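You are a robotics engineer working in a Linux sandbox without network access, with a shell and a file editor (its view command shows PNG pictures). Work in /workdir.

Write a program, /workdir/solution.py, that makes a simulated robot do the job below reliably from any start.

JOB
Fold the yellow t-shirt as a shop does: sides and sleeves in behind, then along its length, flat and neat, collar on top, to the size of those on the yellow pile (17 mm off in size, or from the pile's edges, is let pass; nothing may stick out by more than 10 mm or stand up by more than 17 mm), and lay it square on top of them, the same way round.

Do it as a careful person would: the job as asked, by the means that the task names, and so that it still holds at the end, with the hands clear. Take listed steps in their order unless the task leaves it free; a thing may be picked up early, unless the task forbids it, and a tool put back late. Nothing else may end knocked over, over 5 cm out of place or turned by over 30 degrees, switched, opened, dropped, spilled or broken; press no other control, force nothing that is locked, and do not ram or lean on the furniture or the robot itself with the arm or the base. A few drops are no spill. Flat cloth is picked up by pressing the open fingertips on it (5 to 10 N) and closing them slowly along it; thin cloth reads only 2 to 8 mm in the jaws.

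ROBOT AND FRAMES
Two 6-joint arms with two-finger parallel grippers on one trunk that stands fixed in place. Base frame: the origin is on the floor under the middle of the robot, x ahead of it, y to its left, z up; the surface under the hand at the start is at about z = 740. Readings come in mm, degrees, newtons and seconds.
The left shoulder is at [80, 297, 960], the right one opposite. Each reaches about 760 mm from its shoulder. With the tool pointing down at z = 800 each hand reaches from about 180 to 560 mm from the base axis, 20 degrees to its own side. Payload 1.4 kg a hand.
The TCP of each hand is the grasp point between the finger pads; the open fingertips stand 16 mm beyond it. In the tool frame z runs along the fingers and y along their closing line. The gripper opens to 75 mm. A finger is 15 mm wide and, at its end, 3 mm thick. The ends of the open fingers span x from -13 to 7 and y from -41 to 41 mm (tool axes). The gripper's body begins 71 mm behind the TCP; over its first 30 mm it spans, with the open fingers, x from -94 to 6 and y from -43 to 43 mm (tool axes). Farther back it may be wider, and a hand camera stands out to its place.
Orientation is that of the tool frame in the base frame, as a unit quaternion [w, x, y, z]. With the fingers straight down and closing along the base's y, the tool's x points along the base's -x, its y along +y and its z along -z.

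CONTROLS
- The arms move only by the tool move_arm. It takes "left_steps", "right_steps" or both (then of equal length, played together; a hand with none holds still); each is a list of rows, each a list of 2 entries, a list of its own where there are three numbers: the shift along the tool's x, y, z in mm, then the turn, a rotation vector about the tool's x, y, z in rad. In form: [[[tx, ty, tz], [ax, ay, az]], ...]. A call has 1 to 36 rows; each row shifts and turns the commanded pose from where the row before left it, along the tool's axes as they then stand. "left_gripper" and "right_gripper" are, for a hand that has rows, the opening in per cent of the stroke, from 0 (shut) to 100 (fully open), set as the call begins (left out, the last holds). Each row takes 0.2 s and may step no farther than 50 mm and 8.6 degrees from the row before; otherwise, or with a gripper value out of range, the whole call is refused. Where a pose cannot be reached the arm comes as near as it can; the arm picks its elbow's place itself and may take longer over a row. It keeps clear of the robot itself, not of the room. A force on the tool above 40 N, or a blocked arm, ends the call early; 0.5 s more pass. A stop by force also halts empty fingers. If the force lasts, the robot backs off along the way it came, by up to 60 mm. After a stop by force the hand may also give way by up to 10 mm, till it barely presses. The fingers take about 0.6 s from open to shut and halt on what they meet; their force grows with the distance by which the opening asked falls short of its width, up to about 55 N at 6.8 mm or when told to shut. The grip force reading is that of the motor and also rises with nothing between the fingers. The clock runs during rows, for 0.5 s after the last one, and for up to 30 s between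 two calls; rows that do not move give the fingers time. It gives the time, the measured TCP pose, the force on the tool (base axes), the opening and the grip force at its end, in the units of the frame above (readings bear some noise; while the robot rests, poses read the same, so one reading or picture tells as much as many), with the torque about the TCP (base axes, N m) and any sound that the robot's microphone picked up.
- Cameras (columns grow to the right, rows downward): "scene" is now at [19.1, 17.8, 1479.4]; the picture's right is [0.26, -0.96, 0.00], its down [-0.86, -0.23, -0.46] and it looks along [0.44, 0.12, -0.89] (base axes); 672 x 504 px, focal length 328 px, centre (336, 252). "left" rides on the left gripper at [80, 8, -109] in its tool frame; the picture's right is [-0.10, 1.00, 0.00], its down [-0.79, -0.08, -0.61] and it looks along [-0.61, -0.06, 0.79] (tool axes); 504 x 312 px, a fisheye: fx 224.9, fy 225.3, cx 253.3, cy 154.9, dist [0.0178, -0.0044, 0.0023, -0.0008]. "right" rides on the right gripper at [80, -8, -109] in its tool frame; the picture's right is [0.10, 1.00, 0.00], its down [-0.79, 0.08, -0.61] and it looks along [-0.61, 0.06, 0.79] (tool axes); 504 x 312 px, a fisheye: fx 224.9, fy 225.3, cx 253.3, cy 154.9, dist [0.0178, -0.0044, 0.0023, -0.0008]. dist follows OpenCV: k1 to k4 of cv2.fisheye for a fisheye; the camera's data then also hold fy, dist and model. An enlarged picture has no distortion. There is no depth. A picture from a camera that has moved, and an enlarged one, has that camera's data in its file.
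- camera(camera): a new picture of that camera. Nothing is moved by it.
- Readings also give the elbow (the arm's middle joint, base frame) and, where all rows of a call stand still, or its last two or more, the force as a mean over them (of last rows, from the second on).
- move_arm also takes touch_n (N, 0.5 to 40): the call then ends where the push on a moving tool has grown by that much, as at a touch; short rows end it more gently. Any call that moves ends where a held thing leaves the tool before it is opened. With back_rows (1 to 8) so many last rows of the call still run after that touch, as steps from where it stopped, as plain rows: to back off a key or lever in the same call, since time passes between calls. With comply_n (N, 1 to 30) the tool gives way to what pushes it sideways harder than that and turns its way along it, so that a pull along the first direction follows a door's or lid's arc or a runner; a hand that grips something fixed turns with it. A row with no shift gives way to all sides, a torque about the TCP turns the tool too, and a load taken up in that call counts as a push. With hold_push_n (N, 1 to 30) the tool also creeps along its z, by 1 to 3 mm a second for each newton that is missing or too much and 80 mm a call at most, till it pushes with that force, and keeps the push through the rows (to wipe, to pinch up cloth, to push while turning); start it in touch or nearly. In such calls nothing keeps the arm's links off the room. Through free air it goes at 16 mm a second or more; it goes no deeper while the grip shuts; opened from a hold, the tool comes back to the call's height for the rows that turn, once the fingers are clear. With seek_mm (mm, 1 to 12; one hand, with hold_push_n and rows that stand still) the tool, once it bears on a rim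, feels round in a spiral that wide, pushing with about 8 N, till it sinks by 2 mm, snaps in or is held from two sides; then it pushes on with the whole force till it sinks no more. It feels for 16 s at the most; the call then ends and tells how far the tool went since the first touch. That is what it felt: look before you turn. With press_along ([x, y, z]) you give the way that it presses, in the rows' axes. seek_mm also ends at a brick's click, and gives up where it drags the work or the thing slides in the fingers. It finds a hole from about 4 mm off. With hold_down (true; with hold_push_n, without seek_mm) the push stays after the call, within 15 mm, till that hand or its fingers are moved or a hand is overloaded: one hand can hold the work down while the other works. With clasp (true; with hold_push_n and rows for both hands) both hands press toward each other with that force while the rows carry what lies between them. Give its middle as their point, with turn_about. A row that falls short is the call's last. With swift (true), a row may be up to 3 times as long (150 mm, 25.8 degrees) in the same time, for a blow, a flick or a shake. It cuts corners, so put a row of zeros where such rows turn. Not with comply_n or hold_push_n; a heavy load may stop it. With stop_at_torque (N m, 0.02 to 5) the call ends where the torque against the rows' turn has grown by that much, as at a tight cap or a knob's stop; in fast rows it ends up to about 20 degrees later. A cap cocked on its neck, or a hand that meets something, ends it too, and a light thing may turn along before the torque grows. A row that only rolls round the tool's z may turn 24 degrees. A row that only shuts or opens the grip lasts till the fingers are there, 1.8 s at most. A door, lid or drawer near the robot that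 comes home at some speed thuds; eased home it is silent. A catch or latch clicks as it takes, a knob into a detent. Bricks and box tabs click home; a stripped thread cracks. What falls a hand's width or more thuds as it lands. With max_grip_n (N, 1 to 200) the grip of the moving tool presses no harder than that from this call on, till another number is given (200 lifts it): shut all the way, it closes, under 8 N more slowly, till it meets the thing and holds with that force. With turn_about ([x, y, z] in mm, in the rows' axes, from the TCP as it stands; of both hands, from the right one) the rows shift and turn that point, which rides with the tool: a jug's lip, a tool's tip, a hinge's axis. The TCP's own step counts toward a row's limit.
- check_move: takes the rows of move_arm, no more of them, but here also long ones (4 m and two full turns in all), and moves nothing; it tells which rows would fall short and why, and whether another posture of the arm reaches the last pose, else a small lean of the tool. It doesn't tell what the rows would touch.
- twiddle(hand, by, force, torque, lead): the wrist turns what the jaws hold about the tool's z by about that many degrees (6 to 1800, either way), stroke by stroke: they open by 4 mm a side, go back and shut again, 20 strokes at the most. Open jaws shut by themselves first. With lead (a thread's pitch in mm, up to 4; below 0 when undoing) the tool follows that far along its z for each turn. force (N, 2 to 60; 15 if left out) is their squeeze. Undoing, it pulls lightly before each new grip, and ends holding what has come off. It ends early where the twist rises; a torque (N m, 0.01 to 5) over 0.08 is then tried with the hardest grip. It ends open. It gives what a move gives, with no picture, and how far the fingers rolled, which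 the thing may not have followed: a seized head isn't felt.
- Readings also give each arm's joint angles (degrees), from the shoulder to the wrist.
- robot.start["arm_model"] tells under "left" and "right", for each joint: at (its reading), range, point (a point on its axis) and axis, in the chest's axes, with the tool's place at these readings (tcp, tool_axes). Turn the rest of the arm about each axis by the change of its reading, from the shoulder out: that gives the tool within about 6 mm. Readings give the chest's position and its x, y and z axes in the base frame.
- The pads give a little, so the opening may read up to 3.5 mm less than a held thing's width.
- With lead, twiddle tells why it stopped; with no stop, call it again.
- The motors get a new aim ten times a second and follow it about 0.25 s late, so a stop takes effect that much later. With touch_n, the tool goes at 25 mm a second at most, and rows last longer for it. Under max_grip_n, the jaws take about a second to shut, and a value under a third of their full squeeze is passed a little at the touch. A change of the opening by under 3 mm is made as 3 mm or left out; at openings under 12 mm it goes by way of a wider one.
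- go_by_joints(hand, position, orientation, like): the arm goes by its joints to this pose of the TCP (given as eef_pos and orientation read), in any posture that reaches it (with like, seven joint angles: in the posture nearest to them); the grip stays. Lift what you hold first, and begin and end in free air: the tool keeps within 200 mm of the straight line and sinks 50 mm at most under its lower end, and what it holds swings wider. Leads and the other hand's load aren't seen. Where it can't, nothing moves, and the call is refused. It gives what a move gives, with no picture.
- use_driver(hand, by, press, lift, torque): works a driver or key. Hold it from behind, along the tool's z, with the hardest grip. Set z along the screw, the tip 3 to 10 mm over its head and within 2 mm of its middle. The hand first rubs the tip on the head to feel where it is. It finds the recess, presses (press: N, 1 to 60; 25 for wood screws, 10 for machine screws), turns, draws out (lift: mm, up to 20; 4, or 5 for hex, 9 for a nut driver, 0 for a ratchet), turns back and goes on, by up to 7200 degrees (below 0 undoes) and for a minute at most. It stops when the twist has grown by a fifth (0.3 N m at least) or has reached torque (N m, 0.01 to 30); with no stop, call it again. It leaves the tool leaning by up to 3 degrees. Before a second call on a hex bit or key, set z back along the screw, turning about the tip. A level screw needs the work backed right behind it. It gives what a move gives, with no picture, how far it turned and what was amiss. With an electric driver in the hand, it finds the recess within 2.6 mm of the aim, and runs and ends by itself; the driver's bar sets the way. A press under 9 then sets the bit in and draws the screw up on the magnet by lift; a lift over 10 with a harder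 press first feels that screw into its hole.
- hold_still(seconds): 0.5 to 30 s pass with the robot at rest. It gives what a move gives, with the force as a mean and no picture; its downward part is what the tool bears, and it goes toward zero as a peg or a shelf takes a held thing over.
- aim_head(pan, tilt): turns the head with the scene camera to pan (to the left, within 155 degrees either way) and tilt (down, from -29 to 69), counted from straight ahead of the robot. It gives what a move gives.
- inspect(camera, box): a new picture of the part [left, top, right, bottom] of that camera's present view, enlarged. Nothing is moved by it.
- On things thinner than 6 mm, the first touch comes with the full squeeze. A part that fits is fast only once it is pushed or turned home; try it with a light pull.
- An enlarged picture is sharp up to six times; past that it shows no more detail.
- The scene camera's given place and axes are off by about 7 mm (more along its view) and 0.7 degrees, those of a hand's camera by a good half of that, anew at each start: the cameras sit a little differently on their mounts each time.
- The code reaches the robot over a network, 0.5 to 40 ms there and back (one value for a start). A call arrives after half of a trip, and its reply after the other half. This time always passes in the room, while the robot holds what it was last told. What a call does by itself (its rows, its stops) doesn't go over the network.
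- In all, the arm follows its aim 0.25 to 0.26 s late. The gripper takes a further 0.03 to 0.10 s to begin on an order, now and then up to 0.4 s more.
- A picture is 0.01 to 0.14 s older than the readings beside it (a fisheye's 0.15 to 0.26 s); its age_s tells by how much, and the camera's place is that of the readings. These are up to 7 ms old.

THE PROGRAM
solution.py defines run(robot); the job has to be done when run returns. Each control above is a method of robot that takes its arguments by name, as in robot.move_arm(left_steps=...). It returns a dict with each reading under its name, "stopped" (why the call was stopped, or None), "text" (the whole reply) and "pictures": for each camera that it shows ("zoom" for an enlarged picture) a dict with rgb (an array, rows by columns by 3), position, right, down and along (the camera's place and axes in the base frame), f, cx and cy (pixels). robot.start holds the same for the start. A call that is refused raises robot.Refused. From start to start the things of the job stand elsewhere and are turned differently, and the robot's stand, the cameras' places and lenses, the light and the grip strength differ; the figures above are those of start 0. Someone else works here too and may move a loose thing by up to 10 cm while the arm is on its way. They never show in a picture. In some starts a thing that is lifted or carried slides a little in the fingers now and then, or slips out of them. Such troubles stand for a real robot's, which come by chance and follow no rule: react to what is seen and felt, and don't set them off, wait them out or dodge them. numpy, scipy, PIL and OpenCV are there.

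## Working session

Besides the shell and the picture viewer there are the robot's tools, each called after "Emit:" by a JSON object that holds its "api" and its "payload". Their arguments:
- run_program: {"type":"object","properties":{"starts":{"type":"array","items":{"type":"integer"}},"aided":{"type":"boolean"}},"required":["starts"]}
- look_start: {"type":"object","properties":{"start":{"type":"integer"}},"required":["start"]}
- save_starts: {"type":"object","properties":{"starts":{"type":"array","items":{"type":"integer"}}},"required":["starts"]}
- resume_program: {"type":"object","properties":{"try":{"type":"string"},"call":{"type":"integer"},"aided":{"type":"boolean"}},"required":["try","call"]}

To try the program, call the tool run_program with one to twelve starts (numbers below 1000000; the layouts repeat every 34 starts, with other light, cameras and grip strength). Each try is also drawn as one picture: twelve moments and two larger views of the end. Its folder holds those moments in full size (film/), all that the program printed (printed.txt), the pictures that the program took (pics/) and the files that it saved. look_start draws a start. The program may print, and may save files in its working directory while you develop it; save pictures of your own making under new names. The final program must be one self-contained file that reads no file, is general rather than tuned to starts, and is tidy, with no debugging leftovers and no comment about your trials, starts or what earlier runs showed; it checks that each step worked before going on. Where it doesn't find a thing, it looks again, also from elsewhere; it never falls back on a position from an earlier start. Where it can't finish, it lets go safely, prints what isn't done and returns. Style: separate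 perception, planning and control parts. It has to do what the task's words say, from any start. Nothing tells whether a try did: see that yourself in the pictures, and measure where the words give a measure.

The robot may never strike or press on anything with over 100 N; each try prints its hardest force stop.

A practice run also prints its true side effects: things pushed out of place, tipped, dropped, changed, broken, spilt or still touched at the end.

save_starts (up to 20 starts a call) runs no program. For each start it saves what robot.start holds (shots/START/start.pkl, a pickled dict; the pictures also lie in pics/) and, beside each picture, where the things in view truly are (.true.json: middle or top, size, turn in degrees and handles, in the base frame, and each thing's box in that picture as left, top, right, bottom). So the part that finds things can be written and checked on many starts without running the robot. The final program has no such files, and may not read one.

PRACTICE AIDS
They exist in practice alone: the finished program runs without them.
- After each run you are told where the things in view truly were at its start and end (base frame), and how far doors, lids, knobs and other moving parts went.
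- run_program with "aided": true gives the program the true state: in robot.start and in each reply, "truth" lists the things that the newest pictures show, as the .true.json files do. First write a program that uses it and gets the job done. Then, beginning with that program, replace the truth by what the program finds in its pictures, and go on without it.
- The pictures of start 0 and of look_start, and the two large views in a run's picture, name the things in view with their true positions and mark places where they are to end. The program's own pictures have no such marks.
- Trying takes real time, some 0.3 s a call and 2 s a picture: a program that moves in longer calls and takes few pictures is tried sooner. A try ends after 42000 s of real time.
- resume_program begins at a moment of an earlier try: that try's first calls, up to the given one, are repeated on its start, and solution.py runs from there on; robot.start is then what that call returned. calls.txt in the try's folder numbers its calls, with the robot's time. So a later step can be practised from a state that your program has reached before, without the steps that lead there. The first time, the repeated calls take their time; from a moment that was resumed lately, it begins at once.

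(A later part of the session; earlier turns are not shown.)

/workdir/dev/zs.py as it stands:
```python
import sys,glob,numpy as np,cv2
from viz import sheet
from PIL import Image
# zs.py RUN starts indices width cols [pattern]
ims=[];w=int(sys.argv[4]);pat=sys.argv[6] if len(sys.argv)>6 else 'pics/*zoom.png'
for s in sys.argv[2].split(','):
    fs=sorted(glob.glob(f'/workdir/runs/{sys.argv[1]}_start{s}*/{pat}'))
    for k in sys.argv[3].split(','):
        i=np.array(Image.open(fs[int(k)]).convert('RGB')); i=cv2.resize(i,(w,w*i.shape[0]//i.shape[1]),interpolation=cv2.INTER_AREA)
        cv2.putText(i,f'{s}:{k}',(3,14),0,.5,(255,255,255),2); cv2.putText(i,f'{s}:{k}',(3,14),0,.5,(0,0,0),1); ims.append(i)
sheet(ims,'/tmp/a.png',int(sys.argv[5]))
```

View /tmp/a.png

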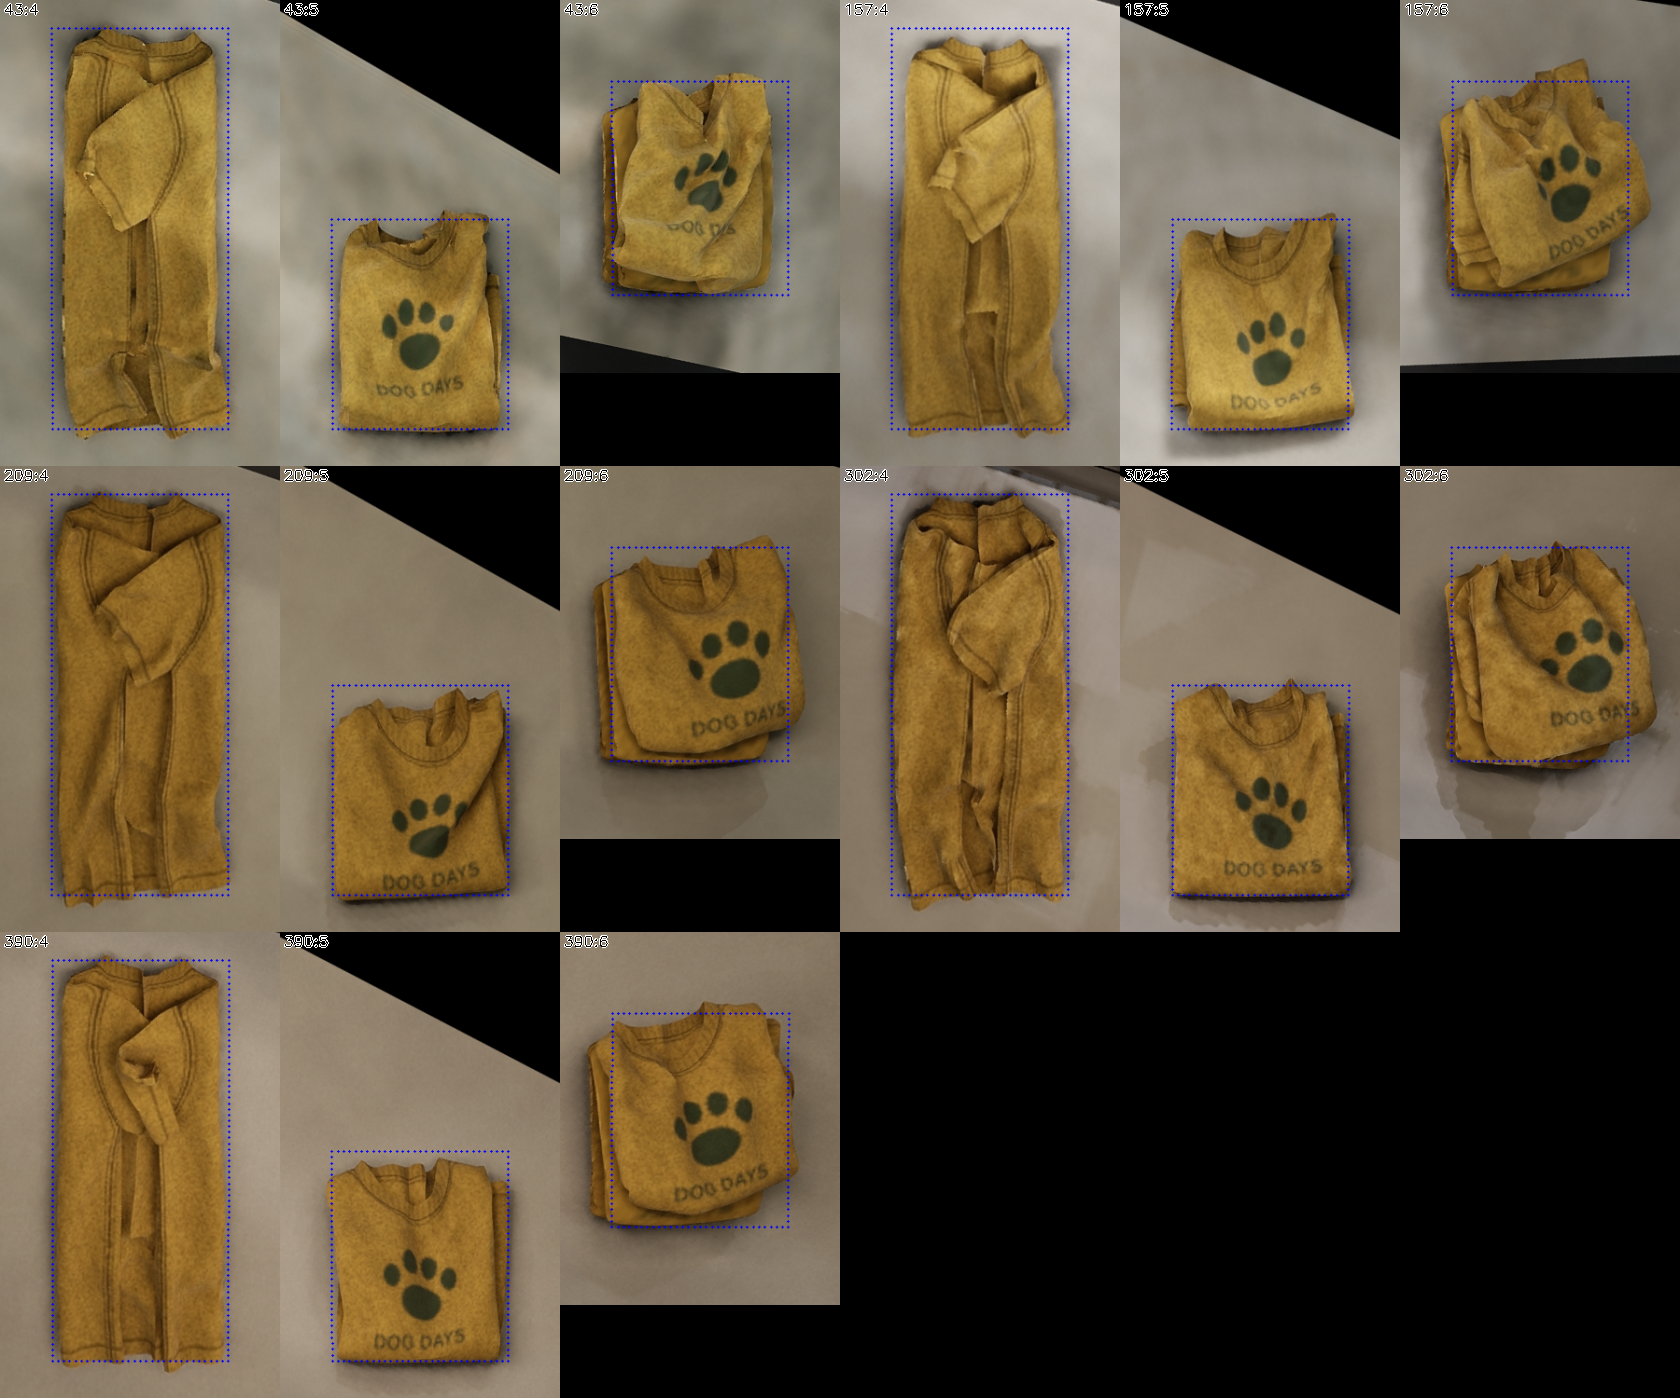

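```bash
cd /workdir; for s in 157 209 302 390; do echo == $s; sed -n '/^5:/,$p' runs/018_start$s/log.txt | grep -E -A2 "^5:|^\[(press|shut|hung|over|laid)|got|sees|STOP|hard|PILE" | grep -v "^--" | grep -v TRUTH | grep -v SLAB | grep -v "touch" | cut -c1-170 | awk '/sees/{f=1} f||/^5:/||/PILE/' | head -32; done; ls runs/018_start209/pics | tr '\n' ' '
```

```text
== 157
5: at [322.2  48.9] 13.7 shift [ 8. 11.] -2.4 left [77. 94. 95. 96. 94. 94. 92. 87. 85.] right [ -78. -100.  -96.  -93.  -93.  -92.  -92.  -91.  -88.] end 229 [184. 228. 
PILE [ 300.8 -408.3] -19.9 share 1.00
PILE [ 338.5 -347.6] -37.7 share 0.97
PILE [ 358.9 -293.4] -1.7 share 1.00
  left sees: change [5.8 2.6 4.4] [-0.2 -0.9  1. ] share 0.54 n 314 surprise 6
  right sees: change [ 4.8 -1.9 -3.4] [-0.8 -0.9 -0.6] share 0.64 n 335 surprise 11
  deeper ['right']
[press] t=188.9 real=3243 gap=43
    l tip=[466.6 162.1 751.1] e=[-0.1  0.8 20.6] h/l/t=15/12/-10 F=[-2.4  1.1 15.5] o=50.0
    r tip=[499.9  11.1 738.3] e=[ 1.9  3.1 15.4] h/l/t=14/12/10 F=[ 1.   0.2 13.7] o=50.8
  hard goal miss 16 gap 35 l [471. 144. 730.] q [15. 56. 78. 42. 80. 33.] r [494.  25. 723.] q [34. 51. 94. -0. 90. 19.]
[shut] t=191.8 real=3389 gap=23
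    l tip=[486.1 131.4 753. ] e=[ 15.  -12.3  22.5] h/l/t=18/-1/-14 F=[-4.7  3.  10.4] o=6.3
    r tip=[506.5  30.2 744.3] e=[12.8  4.7 21.4] h/l/t=20/37/11 F=[1.1 0.9 3.7] o=5.9
  got {'left': array([178.7,  41.5]), 'right': array([174.7, -61.7])} edges {'left': 85.0, 'right': -89.0} at 167.0
[hung] t=195.9 real=3618 gap=42
    l tip=[376.7 119.1 967. ] e=[ 3. -1.  2.] h/l/t=14/13/-20 F=[ 1.2 -0.2 -1.6] o=5.9
    r tip=[407.9   4.4 965.3] e=[ 6.4 -1.   0.3] h/l/t=13/13/20 F=[-3.9 -1.  -1. ] o=5.9
[over] t=200.1 real=3866 gap=52
    l tip=[ 317.2 -241.7  967.9] e=[ 1.2 -6.6  2.9] h/l/t=-3/22/-28 F=[-0.5  1.9  0.5] o=5.9
    r tip=[ 311.1 -352.4  965.2] e=[-1.5  0.6  0.2] h/l/t=-1/12/20 F=[-2.6  2.6 -1.6] o=5.9
[laid] t=204.0 real=4048 gap=57
    l tip=[ 406.1 -245.3  802.8] e=[-6.9 -7.4 11.8] h/l/t=-5/25/-25 F=[-2.7  5.7  7.4] o=5.9
    r tip=[ 408.1 -358.4  788.7] e=[-1.5 -2.5 -2.3] h/l/t=-2/12/20 F=[-1.3 -0.8  0.5] o=5.9
[press] t=223.4 real=4183 gap=372
    r tip=[ 434.3 -173.7  736.1] e=[ 1.9 -0.2  6.9] h/l/t=89/-26/0 F=[-1.6  0.4  6.5] o=47.9
[press] t=241.2 real=4321 gap=438
    r tip=[ 389.  -234.5  739.1] e=[ 1.9 -0.5  8.5] h/l/t=49/-26/-0 F=[-0.5  0.8  4.7] o=59.8
== 209
5: at [336.2  23.4] 19.5 shift [ 6.  -9.1] 0.7 left [91. 92. 91. 92. 93. 94. 91. 91. 94.] right [-91. -91. -91. -92. -94. -95. -94. -92. -89.] end 218 [214. 210. 208. 217
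PILE [ 370.6 -529.9] -17.9 share 1.00
PILE [ 404.2 -301. ] 5.7 share 1.00
  left sees: change [ 1.1 -2.3  2.5] [-0.2 -0.4 -0.6] share 0.69 n 359 surprise 2
  right sees: change [ 1.   2.2 -3.7] [-0.2 -0.5  0.1] share 0.44 n 231 surprise 5
[press] t=165.8 real=2546 gap=50
    l tip=[463.4 159.7 746.6] e=[-5.   0.4 16.2] h/l/t=20/11/-10 F=[-3.7  1.3 14.7] o=50.1
    r tip=[520.8   4.8 745.9] e=[ 2.7  2.2 17.8] h/l/t=20/12/11 F=[3.1 2.  5.1] o=49.5
[shut] t=168.0 real=2678 gap=25
    l tip=[480.3 141.1 748.6] e=[  9.2 -10.7  18.1] h/l/t=19/18/-13 F=[1.2 0.5 7.8] o=5.1
    r tip=[524.1  23.9 748.6] e=[ 8.7 13.8 20.5] h/l/t=17/12/13 F=[-4.6 -2.9  4.5] o=6.0
  got {'left': array([175.1,  62.8]), 'right': array([177.2, -62.3])} edges {'left': 94.0, 'right': -89.0} at 170.0
[hung] t=171.2 real=2878 gap=48
    l tip=[380.  111.4 972.9] e=[ 3.7 -2.6  4.9] h/l/t=19/38/-22 F=[ 0.8 -0.3 -1.4] o=5.1
    r tip=[425.7 -14.8 973.7] e=[3.  2.2 5.7] h/l/t=20/38/20 F=[-0.5  0.8 -1.5] o=6.0
[over] t=175.0 real=3030 gap=37
    l tip=[ 308.8 -239.3  964. ] e=[ 0.3 -1.2 -4. ] h/l/t=4/37/-21 F=[-2.3  5.  -2.1] o=5.1
    r tip=[ 320.1 -373.5  969.8] e=[-2.2  3.   1.8] h/l/t=3/43/17 F=[ 0.5 -1.2  0.2] o=6.0
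[laid] t=179.8 real=3295 gap=58
    l tip=[ 457.6 -229.4  795.8] e=[-0.2 -6.   4.8] h/l/t=3/25/-25 F=[-3.9  4.4  1.6] o=4.8
    r tip=[ 468.7 -359.8  791. ] e=[-2.8  1.8  0. ] h/l/t=6/12/20 F=[-1.4  1.9  3.7] o=6.0
[press] t=196.8 real=3470 gap=382
    r tip=[ 405.1 -177.9  740.2] e=[ 3.   0.7 10.5] h/l/t=-84/26/1 F=[-1.4  1.5  9. ] o=61.4
== 302
5: at [331.3  40.5] 16.5 shift [10.  -2.6] -1.0 left [94. 93. 92. 92. 92. 91. 89. 88. 90.] right [-95. -96. -91. -90. -90. -91. -90. -91. -89.] end 226 [194. 215. 214. 23
PILE [ 475.  -336.1] -20.9 share 1.00
PILE [ 477.2 -408.3] 21.6 share 1.00
PILE [ 441.  -269.1] 13.5 share 0.99
  left sees: change [10.4  2.7 11.9] [-0.3 -2.1  0.3] share 0.81 n 365 surprise 19
  right sees: change [ 2.  -4.7 -3.5] [-0.4  0.1 -0.5] share 0.41 n 182 surprise 3
[press] t=192.7 real=2881 gap=38
    l tip=[476.7 168.  750.7] e=[-1.7 -0.7 20.4] h/l/t=17/11/-10 F=[-3.4  3.7 15.3] o=49.9
    r tip=[522.2  15.6 742.4] e=[ 3.3  3.8 14.4] h/l/t=17/13/11 F=[4.6 2.7 4.7] o=49.7
  hard goal miss 21 gap 35 l [482. 156. 730.] q [15. 53. 84. 35. 83. 37.] r [515.  25. 728.] q [33. 55. 83. 10. 87. 14.]
[shut] t=195.1 real=3046 gap=22
    l tip=[497.4 143.  754.4] e=[13.9 -8.4 24.1] h/l/t=22/-5/-14 F=[-3.6  1.7  7.7] o=4.4
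    r tip=[522.9  33.3 747.4] e=[ 9.2  4.2 19.4] h/l/t=19/40/11 F=[1.6 0.4 3. ] o=6.1
  got {'left': array([188.5,  51. ]), 'right': array([181.7, -61.5])} edges {'left': 91.0, 'right': -89.0} at 177.54999999999998
[hung] t=199.8 real=3308 gap=37
    l tip=[381.6 116.4 979.5] e=[ 0.2 -4.7  3.9] h/l/t=11/39/-22 F=[ 0.4 -0.3 -1.9] o=4.4
    r tip=[420.1   2.1 981.8] e=[ 3.4 -0.2  6.2] h/l/t=17/37/23 F=[-0.3  0.  -0.9] o=5.9
[over] t=203.3 real=3479 gap=50
    l tip=[ 358.5 -225.4  968.5] e=[-1.9 -1.8 -7.1] h/l/t=8/42/-25 F=[-1.3  5.2 -1.9] o=4.4
    r tip=[ 388.6 -345.9  972.6] e=[-0.7 -1.7 -3. ] h/l/t=13/37/20 F=[-2.4  1.8 -1.8] o=5.9
[laid] t=207.6 real=3707 gap=45
    l tip=[ 490.9 -199.6  801.4] e=[ 1.6 -6.8 10.4] h/l/t=9/29/-27 F=[-3.2  4.8  3.9] o=4.4
    r tip=[ 516.7 -315.3  788.6] e=[-1.5 -2.  -2.4] h/l/t=15/13/20 F=[-0.5 -0.8  3.4] o=6.0
[press] t=224.7 real=3880 gap=372
    r tip=[ 408.7 -151.5  738.2] e=[-3.9 -1.1  8.8] h/l/t=-76/26/-0 F=[-2.8 -0.9 11.5] o=58.8
  STOP stopped in row 9 (right hand): the arm was blocked; the commanded pose is now the measured one
[press] t=241.3 real=4091 gap=531
    r tip=[ 428.5 -532.   739.7] e=[-2.7 -3.5 11.3] h/l/t=-77/-16/0 F=[-6.1  3.3  3.7] o=48.1
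== 390
5: at [326.9  24.5] 17.6 shift [  8.  -10.7] -0.4 left [88. 89. 89. 87. 87. 90. 90. 93. 98.] right [-85. -85. -88. -90. -90. -91. -93. -93. -93.] end 214 [192. 205. 209. 
PILE [ 478.4 -479.5] 14.6 share 1.00
PILE [ 470.3 -442. ] 11.8 share 1.00
PILE [ 423.6 -296.7] 26.3 share 1.00
  left sees: change [5.  4.5 5.4] [-0.1 -1.   0.4] share 0.78 n 413 surprise 8
  right sees: change [1.2 1.4 0.6] [-0.4 -0.5  0.2] share 0.65 n 335 surprise 2
[press] t=186.7 real=2510 gap=55
    l tip=[441.  148.6 747.3] e=[-5.4 -2.  16.5] h/l/t=18/11/-10 F=[-1.8  2.7 15.3] o=50.5
    r tip=[493.3  -9.4 745.6] e=[-0.3  0.3 17. ] h/l/t=17/12/10 F=[ 1.3  0.5 13.8] o=50.2
[shut] t=188.6 real=2632 gap=27
    l tip=[457.  130.2 750.1] e=[  8.2 -12.7  19.3] h/l/t=18/12/-13 F=[-2.   1.1  9.4] o=4.3
    r tip=[495.2   3.1 746.1] e=[ 4.   5.1 17.4] h/l/t=17/13/11 F=[-3.  -3.   7.7] o=5.6
  got {'left': array([155.9,  61.4]), 'right': array([153.8, -71.3])} edges {'left': 94.0, 'right': -92.0} at 152.0
[hung] t=191.7 real=2805 gap=53
    l tip=[367.1 109.6 956.8] e=[ 4.  -2.   6.8] h/l/t=18/38/-22 F=[ 0.2  0.8 -1.2] o=4.0
    r tip=[409.8 -23.4 955.8] e=[3.7 0.4 5.8] h/l/t=17/38/21 F=[ 0.1 -0.4 -2.1] o=5.3
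[over] t=195.6 real=3014 gap=63
    l tip=[ 359.7 -251.9  950. ] e=[ 1.2 -3.4  0. ] h/l/t=16/40/-32 F=[0.3 1.4 1.2] o=4.0
    r tip=[ 416.5 -376.1  946.2] e=[-5.  -0.3 -3.8] h/l/t=26/36/20 F=[-1.9  2.7 -1.4] o=5.3
[laid] t=199.5 real=3279 gap=69
    l tip=[ 431.6 -217.   796.1] e=[-0.4 -4.8  5.1] h/l/t=24/18/-26 F=[-4.1  6.9  4.6] o=4.0
    r tip=[ 492.8 -336.1  792. ] e=[-2.2  3.3  1. ] h/l/t=25/12/21 F=[-3.5 -0.6  5.2] o=5.3
[press] t=220.5 real=3650 gap=385
    r tip=[ 375.7 -182.3  741. ] e=[-2.7  0.6 10.7] h/l/t=-63/26/-0 F=[-2.2 -0.8 13.2] o=59.1
000_left.json 000_left.png 000_right.json 000_right.png 000_scene.json 000_scene.png 004_scene.json 004_scene.png 006_zoom.json 006_zoom.png 009_left.json 009_left.png 010_right.json 010_right.png 022_zoom.json 022_zoom.png 025_left.json 025_left.png 026_right.json 026_right.png 032_zoom.json 032_zoom.png 039_zoom.json 039_zoom.png 042_left.json 042_left.png 043_right.json 043_right.png 053_zoom.json 053_zoom.png 056_left.json 056_left.png 057_right.json 057_right.png 067_zoom.json 067_zoom.png 070_left.json 070_left.png 071_right.json 071_right.png 077_zoom.json 077_zoom.png 079_zoom.json 079_zoom.png 084_zoom.json 084_zoom.png 087_zoom.json 087_zoom.png 095_zoom.json 095_zoom.png 098_left.json 098_left.png 099_right.json 099_right.png 104_zoom.json 104_zoom.png 107_zoom.json 107_zoom.png 109_zoom.json 109_zoom.png 111_zoom.json 111_zoom.png 116_zoom.json 116_zoom.png 124_zoom.json 124_zoom.png 
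```

```bash
cd /workdir/dev; python zs.py 018 209,390 -6,-5,-4,-3,-2,-1 560 3; sed -n '/^\[hung/,$p' ../runs/018_start390/log.txt | grep -E "TRUTH|SLAB" | cut -c1-220;  sed -n '/^\[hung/,$p' ../runs/018_start209/log.txt | grep -E "TRUTH|SLAB" | cut -c1-220
```

```text
  TRUTH top 993 own [[515, -10, 836], [464, -13, 944], [439, 28, 835], [404, 101, 849]] neck [440, 75, 961] corners [[325, 96, 928], [321, -79, 876], [506, -28, 826], [426, 122, 989]]
  SLAB [426, -295, 771] 26 tilt 0
  SLAB [435, -293, 750] 21 tilt 0
  TRUTH top 982 own [[527, -287, 783], [478, -358, 940], [449, -315, 833], [390, -245, 834]] neck [440, -277, 945] corners [[320, -273, 911], [354, -449, 872], [527, -287, 783], [379, -223, 968]]
  SLAB [426, -295, 771] 26 tilt 0
  SLAB [435, -293, 750] 21 tilt 0
  TRUTH top 921 own [[528, -287, 784], [509, -347, 873], [447, -328, 794], [389, -249, 793]] neck [468, -259, 875] corners [[306, -283, 806], [393, -437, 814], [528, -287, 784], [409, -203, 895]]
  SLAB [426, -295, 771] 26 tilt 0
  SLAB [435, -293, 750] 21 tilt 0
  TRUTH top 824 own [[533, -289, 783], [528, -314, 786], [447, -328, 785], [399, -247, 789]] neck [510, -237, 783] corners [[320, -270, 794], [406, -420, 797], [557, -313, 802], [460, -183, 804]]
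  SLAB [426, -295, 771] 26 tilt 0
  SLAB [435, -293, 750] 21 tilt 0
  TRUTH top 832 own [[529, -274, 783], [525, -297, 786], [446, -317, 786], [391, -238, 790]] neck [504, -221, 783] corners [[314, -268, 793], [412, -410, 796], [555, -293, 802], [449, -161, 795]]
  TRUTH top 831 own [[589, -498, 783], [578, -519, 786], [496, -511, 786], [472, -419, 790]] neck [585, -440, 783] corners [[389, -421, 793], [433, -587, 796], [607, -525, 802], [550, -367, 794]]
  TRUTH top 1009 own [[485, -37, 848], [459, 8, 948], [424, 54, 881], [365, 110, 867]] neck [419, 57, 990] corners [[323, 99, 912], [361, -85, 857], [485, -37, 848], [395, 119, 993]]
  SLAB [402, -298, 771] 6 tilt 0
  SLAB [414, -289, 750] 5 tilt 0
  TRUTH top 1013 own [[379, -414, 846], [373, -364, 954], [358, -308, 883], [303, -244, 854]] neck [333, -301, 987] corners [[254, -243, 900], [271, -431, 854], [379, -414, 846], [348, -252, 984]]
  SLAB [402, -298, 771] 6 tilt 0
  SLAB [414, -289, 750] 5 tilt 0
  TRUTH top 943 own [[418, -397, 770], [435, -359, 875], [398, -320, 805], [350, -241, 793]] neck [415, -301, 912] corners [[272, -250, 803], [327, -419, 800], [424, -404, 776], [421, -249, 918]]
  SLAB [402, -298, 771] 6 tilt 0
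  SLAB [414, -289, 750] 5 tilt 0
  TRUTH top 831 own [[422, -396, 761], [481, -346, 782], [402, -326, 782], [360, -232, 782]] neck [498, -291, 787] corners [[298, -247, 791], [335, -411, 789], [511, -362, 809], [500, -240, 803]]
  SLAB [402, -298, 771] 6 tilt 0
  SLAB [414, -289, 750] 5 tilt 0
  TRUTH top 831 own [[425, -390, 761], [482, -338, 783], [403, -322, 782], [360, -229, 783]] neck [497, -287, 783] corners [[296, -246, 789], [339, -409, 787], [523, -351, 799], [470, -198, 796]]
  TRUTH top 831 own [[378, -621, 761], [450, -594, 783], [383, -549, 782], [377, -447, 783]] neck [483, -551, 783] corners [[291, -608, 787], [484, -622, 799], [489, -463, 799], [311, -439, 789]]
  SLAB [393, -523, 771] -15 tilt 0
  SLAB [405, -522, 750] -15 tilt 0
```

View /tmp/a.png

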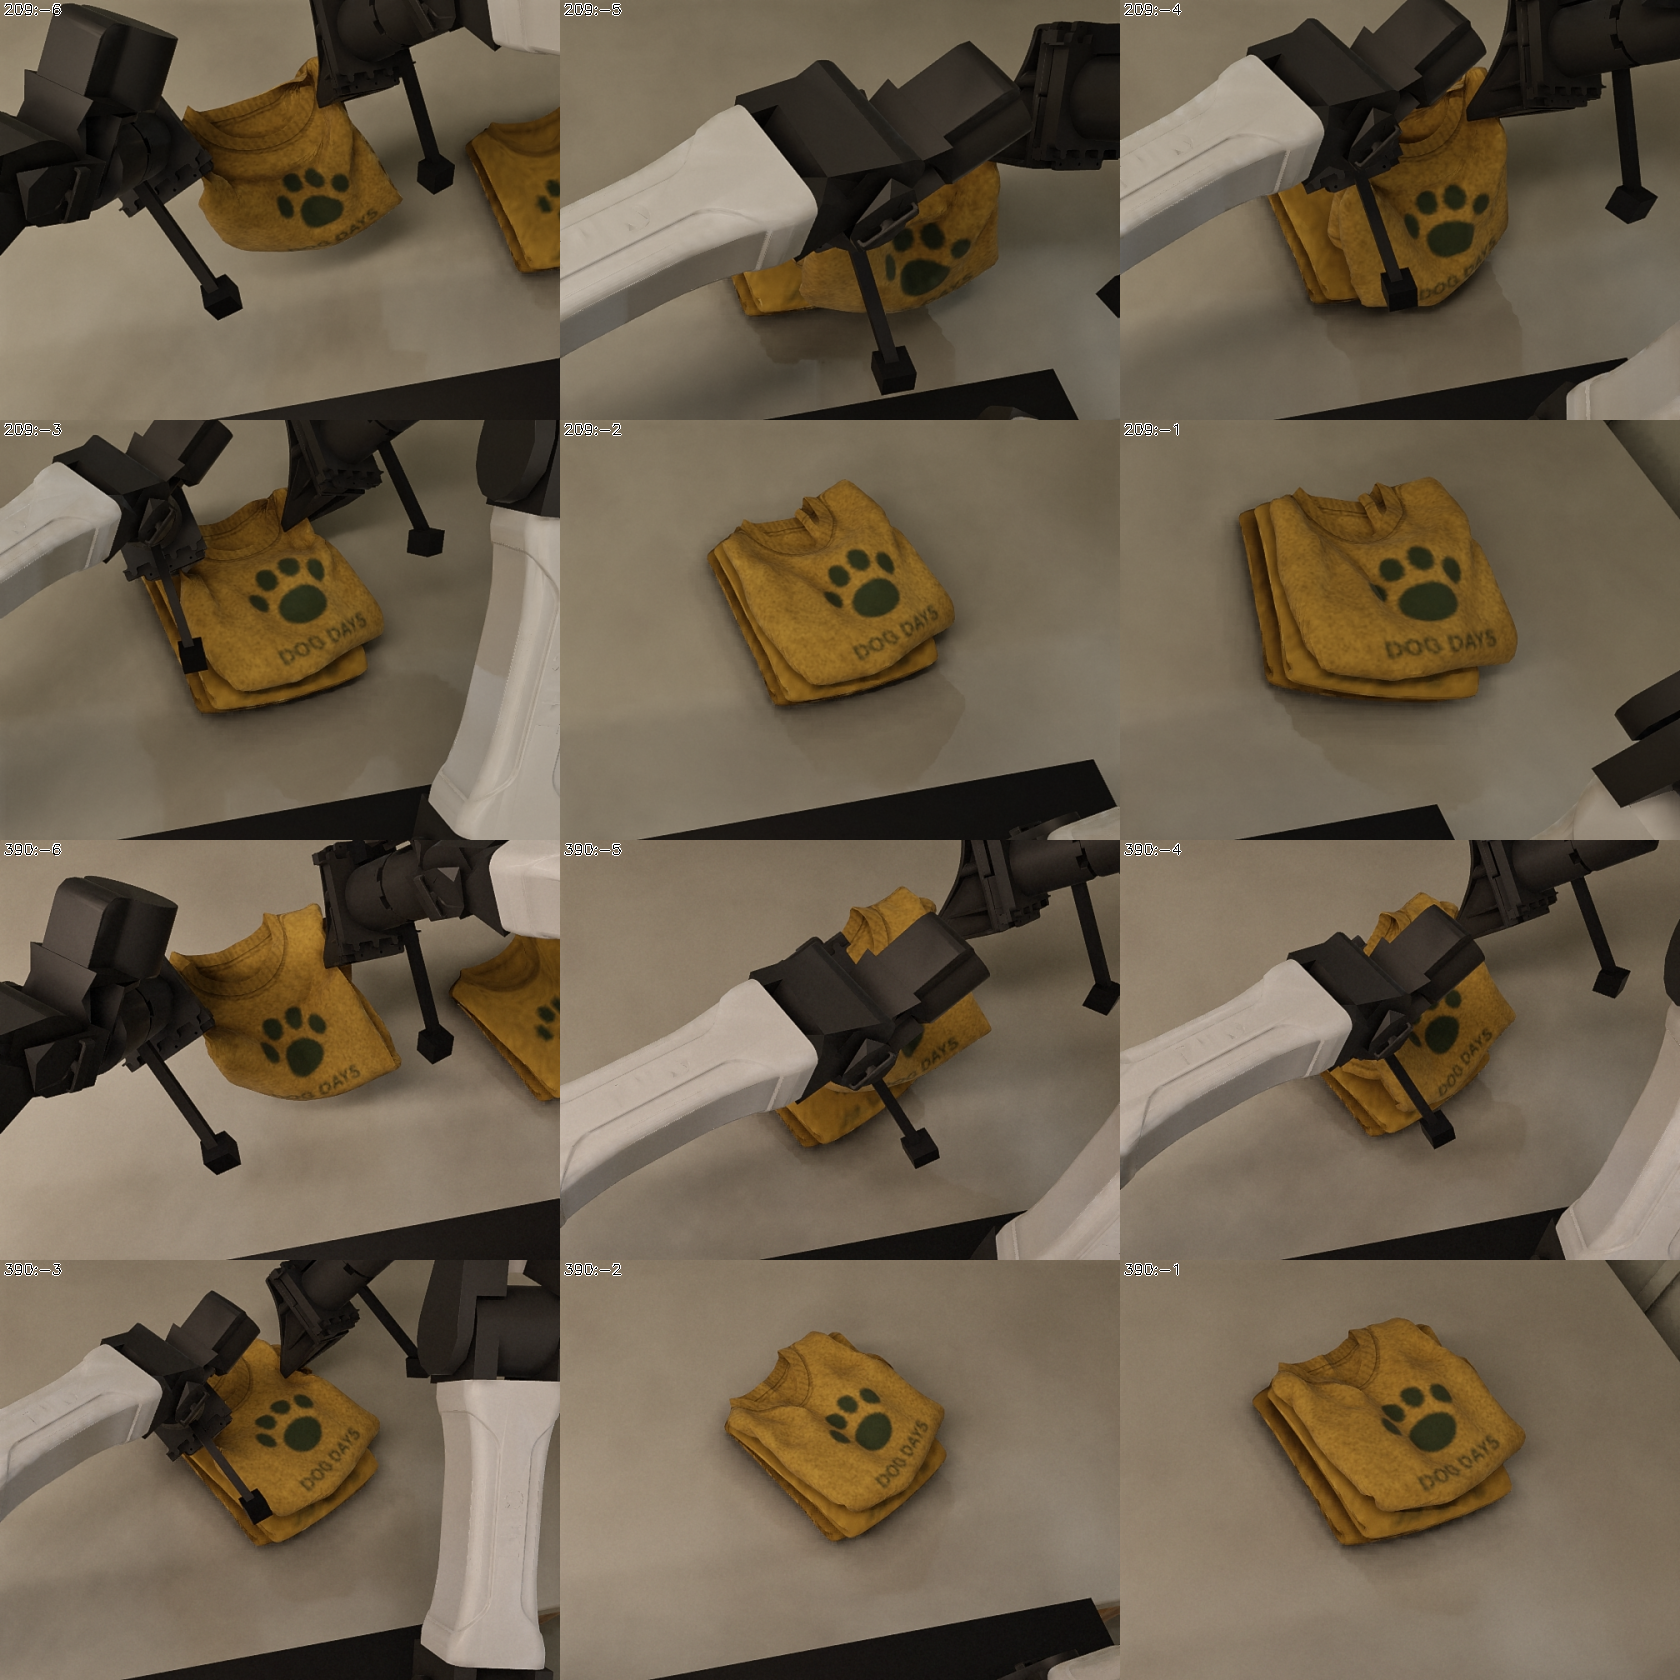

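```bash
cd /workdir; for s in 43 157 209 302 390; do echo == $s; grep -B1 -E "^(3|4|5):" runs/018_start$s/log.txt | grep TRUTH | cut -c1-130; grep -A3 "^\[hung" runs/018_start$s/log.txt | cut -c1-130; done; head -c 1500 runs/018_start209/calls.txt; ls runs/007_start0; cat dev/fit3.py dev/base.py | head -80
```

```text
== 43
[hung] t=167.1 real=3555 gap=44
    l tip=[387.7  98.  984.9] e=[4.5 0.7 3.9] h/l/t=9/24/-30 F=[-0.8  0.8 -1.6] o=6.0
    r tip=[ 417.3    9.1 1000.5] e=[ 1.   0.8 19.5] h/l/t=21/11/35 F=[-5.  -2.8 -1.9] o=3.6
  TRUTH top 1028 own [[415, 75, 944], [466, 72, 804], [378, 87, 989], [390, 35, 889]] neck [443, 57, 963] corners [[289, 82, 867],
== 157
[hung] t=195.9 real=3618 gap=42
    l tip=[376.7 119.1 967. ] e=[ 3. -1.  2.] h/l/t=14/13/-20 F=[ 1.2 -0.2 -1.6] o=5.9
    r tip=[407.9   4.4 965.3] e=[ 6.4 -1.   0.3] h/l/t=13/13/20 F=[-3.9 -1.  -1. ] o=5.9
  TRUTH top 996 own [[422, 98, 950], [413, 41, 943], [373, 104, 957], [324, 138, 893]] neck [448, 73, 937] corners [[290, 95, 885]
== 209
[hung] t=171.2 real=2878 gap=48
    l tip=[380.  111.4 972.9] e=[ 3.7 -2.6  4.9] h/l/t=19/38/-22 F=[ 0.8 -0.3 -1.4] o=5.1
    r tip=[425.7 -14.8 973.7] e=[3.  2.2 5.7] h/l/t=20/38/20 F=[-0.5  0.8 -1.5] o=6.0
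  TRUTH top 1009 own [[485, -37, 848], [459, 8, 948], [424, 54, 881], [365, 110, 867]] neck [419, 57, 990] corners [[323, 99, 912]
== 302
  TRUTH top 770 own [[479, 336, 751], [511, 326, 758], [420, -15, 749], [505, 20, 770]] neck [472, -82, 742] corners [[422, -91, 7
  TRUTH top 771 own [[649, 164, 752], [655, 132, 758], [321, 83, 747], [394, 20, 769]] neck [268, 13, 758] corners [[247, 47, 742]
  TRUTH top 786 own [[509, 102, 749], [515, 66, 755], [431, 130, 769], [447, 66, 747]] neck [535, 108, 743] corners [[312, 122, 75
[hung] t=199.8 real=3308 gap=37
    l tip=[381.6 116.4 979.5] e=[ 0.2 -4.7  3.9] h/l/t=11/39/-22 F=[ 0.4 -0.3 -1.9] o=4.4
    r tip=[420.1   2.1 981.8] e=[ 3.4 -0.2  6.2] h/l/t=17/37/23 F=[-0.3  0.  -0.9] o=5.9
  TRUTH top 1009 own [[506, 25, 776], [433, 27, 953], [410, 54, 861], [415, 84, 880]] neck [449, 68, 958] corners [[322, 50, 857],
== 390
  TRUTH top 793 own [[477, 357, 758], [534, 340, 754], [427, 4, 746], [494, 27, 777]] neck [484, -73, 742] corners [[403, -65, 742
  TRUTH top 790 own [[664, 171, 756], [672, 114, 756], [326, 97, 746], [364, 50, 780]] neck [272, 20, 758] corners [[257, 99, 747]
  TRUTH top 782 own [[517, 108, 756], [524, 46, 749], [425, 119, 769], [397, 113, 760]] neck [524, 98, 752] corners [[310, 112, 75
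[hung] t=191.7 real=2805 gap=53
    l tip=[367.1 109.6 956.8] e=[ 4.  -2.   6.8] h/l/t=18/38/-22 F=[ 0.2  0.8 -1.2] o=4.0
    r tip=[409.8 -23.4 955.8] e=[3.7 0.4 5.8] h/l/t=17/38/21 F=[ 0.1 -0.4 -2.1] o=5.3
  TRUTH top 993 own [[515, -10, 836], [464, -13, 944], [439, 28, 835], [404, 101, 849]] neck [440, 75, 961] corners [[325, 96, 928
1 1.2 s aim_head
2 5.2 s move_arm
3 5.2 s camera
4 6.7 s move_arm
5 6.7 s inspect
6 13.3 s move_arm
7 13.3 s camera
8 13.3 s camera
9 14.6 s move_arm
10 16.1 s move_arm
11 16.8 s move_arm
12 18.7 s move_arm
13 25.8 s move_arm
14 26.7 s move_arm
15 27.8 s move_arm
16 33.2 s move_arm
17 33.2 s inspect
18 39.2 s move_arm
19 39.2 s camera
20 39.2 s camera
21 40.4 s move_arm
22 41.9 s move_arm
23 44.0 s move_arm
24 48.0 s move_arm
25 48.0 s inspect
26 53.1 s move_arm
27 54.6 s move_arm
28 55.7 s move_arm
29 62.3 s move_arm
30 62.3 s inspect
31 68.5 s move_arm
32 68.5 s camera
33 68.6 s camera
34 69.8 s move_arm
35 71.3 s move_arm
36 73.0 s move_arm
37 77.2 s move_arm
38 78.3 s move_arm
39 79.4 s move_arm
40 86.2 s move_arm
41 86.2 s inspect
42 92.7 s move_arm
43 92.7 s camera
44 92.7 s camera
45 93.9 s move_arm
46 95.4 s move_arm
47 96.9 s move_arm
48 101.8 s move_arm
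49 102.7 s move_arm
50 103.9 s move_arm
51 109.7 s move_arm
52 109.7 s inspect
53 116.2 s move_arm
54 116.2 s camera
55 116.2 s camera
56 117.4 s move_arm
57 119.0 s move_arm
58 120.9 s move_arm
59 124.2 s move_arm
60 124.2 s inspect
61 128.6 s move_arm
62 128.6 s inspect
63 129.9 s move_arm
64 131.2 s move_arm
65 137.8 s move_arm
66 137.8 s inspect
67 138.9 s move_arm
68 139.0 s inspect
69 142.2 s move_arm
70 143.3 s move_arm
71 144.6 s move_arm
72 151.2 s move_arm
73 152.7 s move_arm
74 155.6 s move_arm
75 155.7 s inspect
76 162.8 s move_arm
77 162.8 s camera
78 162.9 s camera
79 164.0 s move_arm
80 165.8 s move_arcalls.txt
data.pkl
film
film.png
pics
printed.txt
solution.py
from base import *
import pickle
np.set_printoptions(precision=2,suppress=True,linewidth=160)
out=pickle.load(open('/tmp/fit1.pkl','rb'))
D,_,_=pickle.load(open('../runs/007_start0/data.pkl','rb'))
base=set(D[0]['r'])
for s in (0,1,3,6):
    D,_,_=pickle.load(open(f'../runs/007_start{s}/data.pkl','rb'))
    for i,d in enumerate(D):
        x=set(d['r'])-base-{'left_mean force','right_mean force'}
        if x or d['r']['stopped']: print(s,i,{k:d['r'][k] for k in x},d['r']['stopped'])
for (s,h),(M,rows) in out.items():
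    T=[];E=[]
    for kind,qm,qc,path,F,Tq in rows:
        p,R,P,W=M.fk(qm,True); J=np.vstack([np.cross(W,p-P).T/1000,W.T]); T.append(J.T@np.r_[F,Tq]);E.append(qm-qc)
    T=np.array(T);E=np.array(E)
    k=[np.polyfit(E[:,j],T[:,j],1) for j in range(6)]
    if s in (0,2,7,8): print(s,h[0],'kp',np.array([a[0] for a in k]),'off',np.array([a[1] for a in k]),'sd deg',np.array([np.degrees(np.std(T[:,j]-np.polyval(k[j],E[:,j]))/k[j][0]) for j in range(6)]))
M,rows=out[0,'left']
for i in range(52,72,4): print(i,np.degrees(rows[i][3][[0,4,8]]).round().tolist(),np.degrees(rows[i][1]-rows[i][2]))
M,rows=out[0,'right']
for i in range(4,20,4): print(i,np.degrees(rows[i][3][[0,4,8]]).round().tolist(),np.degrees(rows[i][1]-rows[i][2]))
import numpy as np, cv2, time
from scipy.spatial.transform import Rotation as Rot, Slerp

HANDS = ("left", "right")
DOWN = np.diag([-1.0, 1.0, -1.0])

def quat_to_matrix(q):
    return Rot.from_quat([q[1], q[2], q[3], q[0]]).as_matrix()

def rotz(deg):
    return Rot.from_euler("z", deg, degrees=True).as_matrix()

def tool(yaw=0.0, lean=0.0, side=0.0):
    """fingers down; lean>0 points the fingers along the yaw direction; side about that direction"""
    return rotz(yaw) @ Rot.from_euler("y", -lean, degrees=True).as_matrix() @ Rot.from_euler("x", side, degrees=True).as_matrix() @ DOWN

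class ArmModel:
    USED = [0, 1, 3, 4, 5, 6]
    def __init__(self, start, hand):
        m = start["arm_model"][hand]
        A = np.array(start["chest axes"]).T; c = np.array(start["chest position"])
        u = self.USED
        self.at = np.radians(np.array(m["at"])[u])
        self.range = np.radians(np.array(m["range"])[u])
        self.point = np.array(m["point"])[u] @ A.T + c
        ax = np.array(m["axis"])[u] @ A.T
        self.axis = ax / np.linalg.norm(ax, axis=1)[:, None]
        self.tcp = A @ np.array(m["tcp"]) + c
        self.axes = Rot.from_matrix(A @ np.array(m["tool_axes"]).T).as_matrix()
    def fk(self, q, full=False):
        R = np.eye(3); t = np.zeros(3); P = []; W = []
        for a, p, d in zip(self.axis, self.point, q - self.at):
            P.append(R @ p + t); W.append(R @ a)
            K = np.array([[0, -a[2], a[1]], [a[2], 0, -a[0]], [-a[1], a[0], 0]])
            Ri = np.eye(3) + np.sin(d) * K + (1 - np.cos(d)) * K @ K
            t = t + R @ (p - Ri @ p); R = R @ Ri
        if full: return R @ self.tcp + t, R @ self.axes, np.array(P), np.array(W)
        return R @ self.tcp + t, R @ self.axes
    def ik(self, p, R, q0=None, iters=40):
        q = (self.at if q0 is None else q0).copy()
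        for _ in range(iters):
            pp, RR, P, W = self.fk(q, True)
            e = np.r_[p - pp, 200 * cv2.Rodrigues(R @ RR.T)[0].ravel()]
            if np.abs(e).max() < 0.05: break
            J = np.vstack([np.cross(W, pp - P).T, 200 * W.T])
            dq = J.T @ np.linalg.solve(J @ J.T + 25 * np.eye(6), e)
            dq *= min(1, 0.4 / np.abs(dq).max())
            q = np.clip(q + dq, self.range[:, 0], self.range[:, 1])
        return q, np.linalg.norm(e)
```

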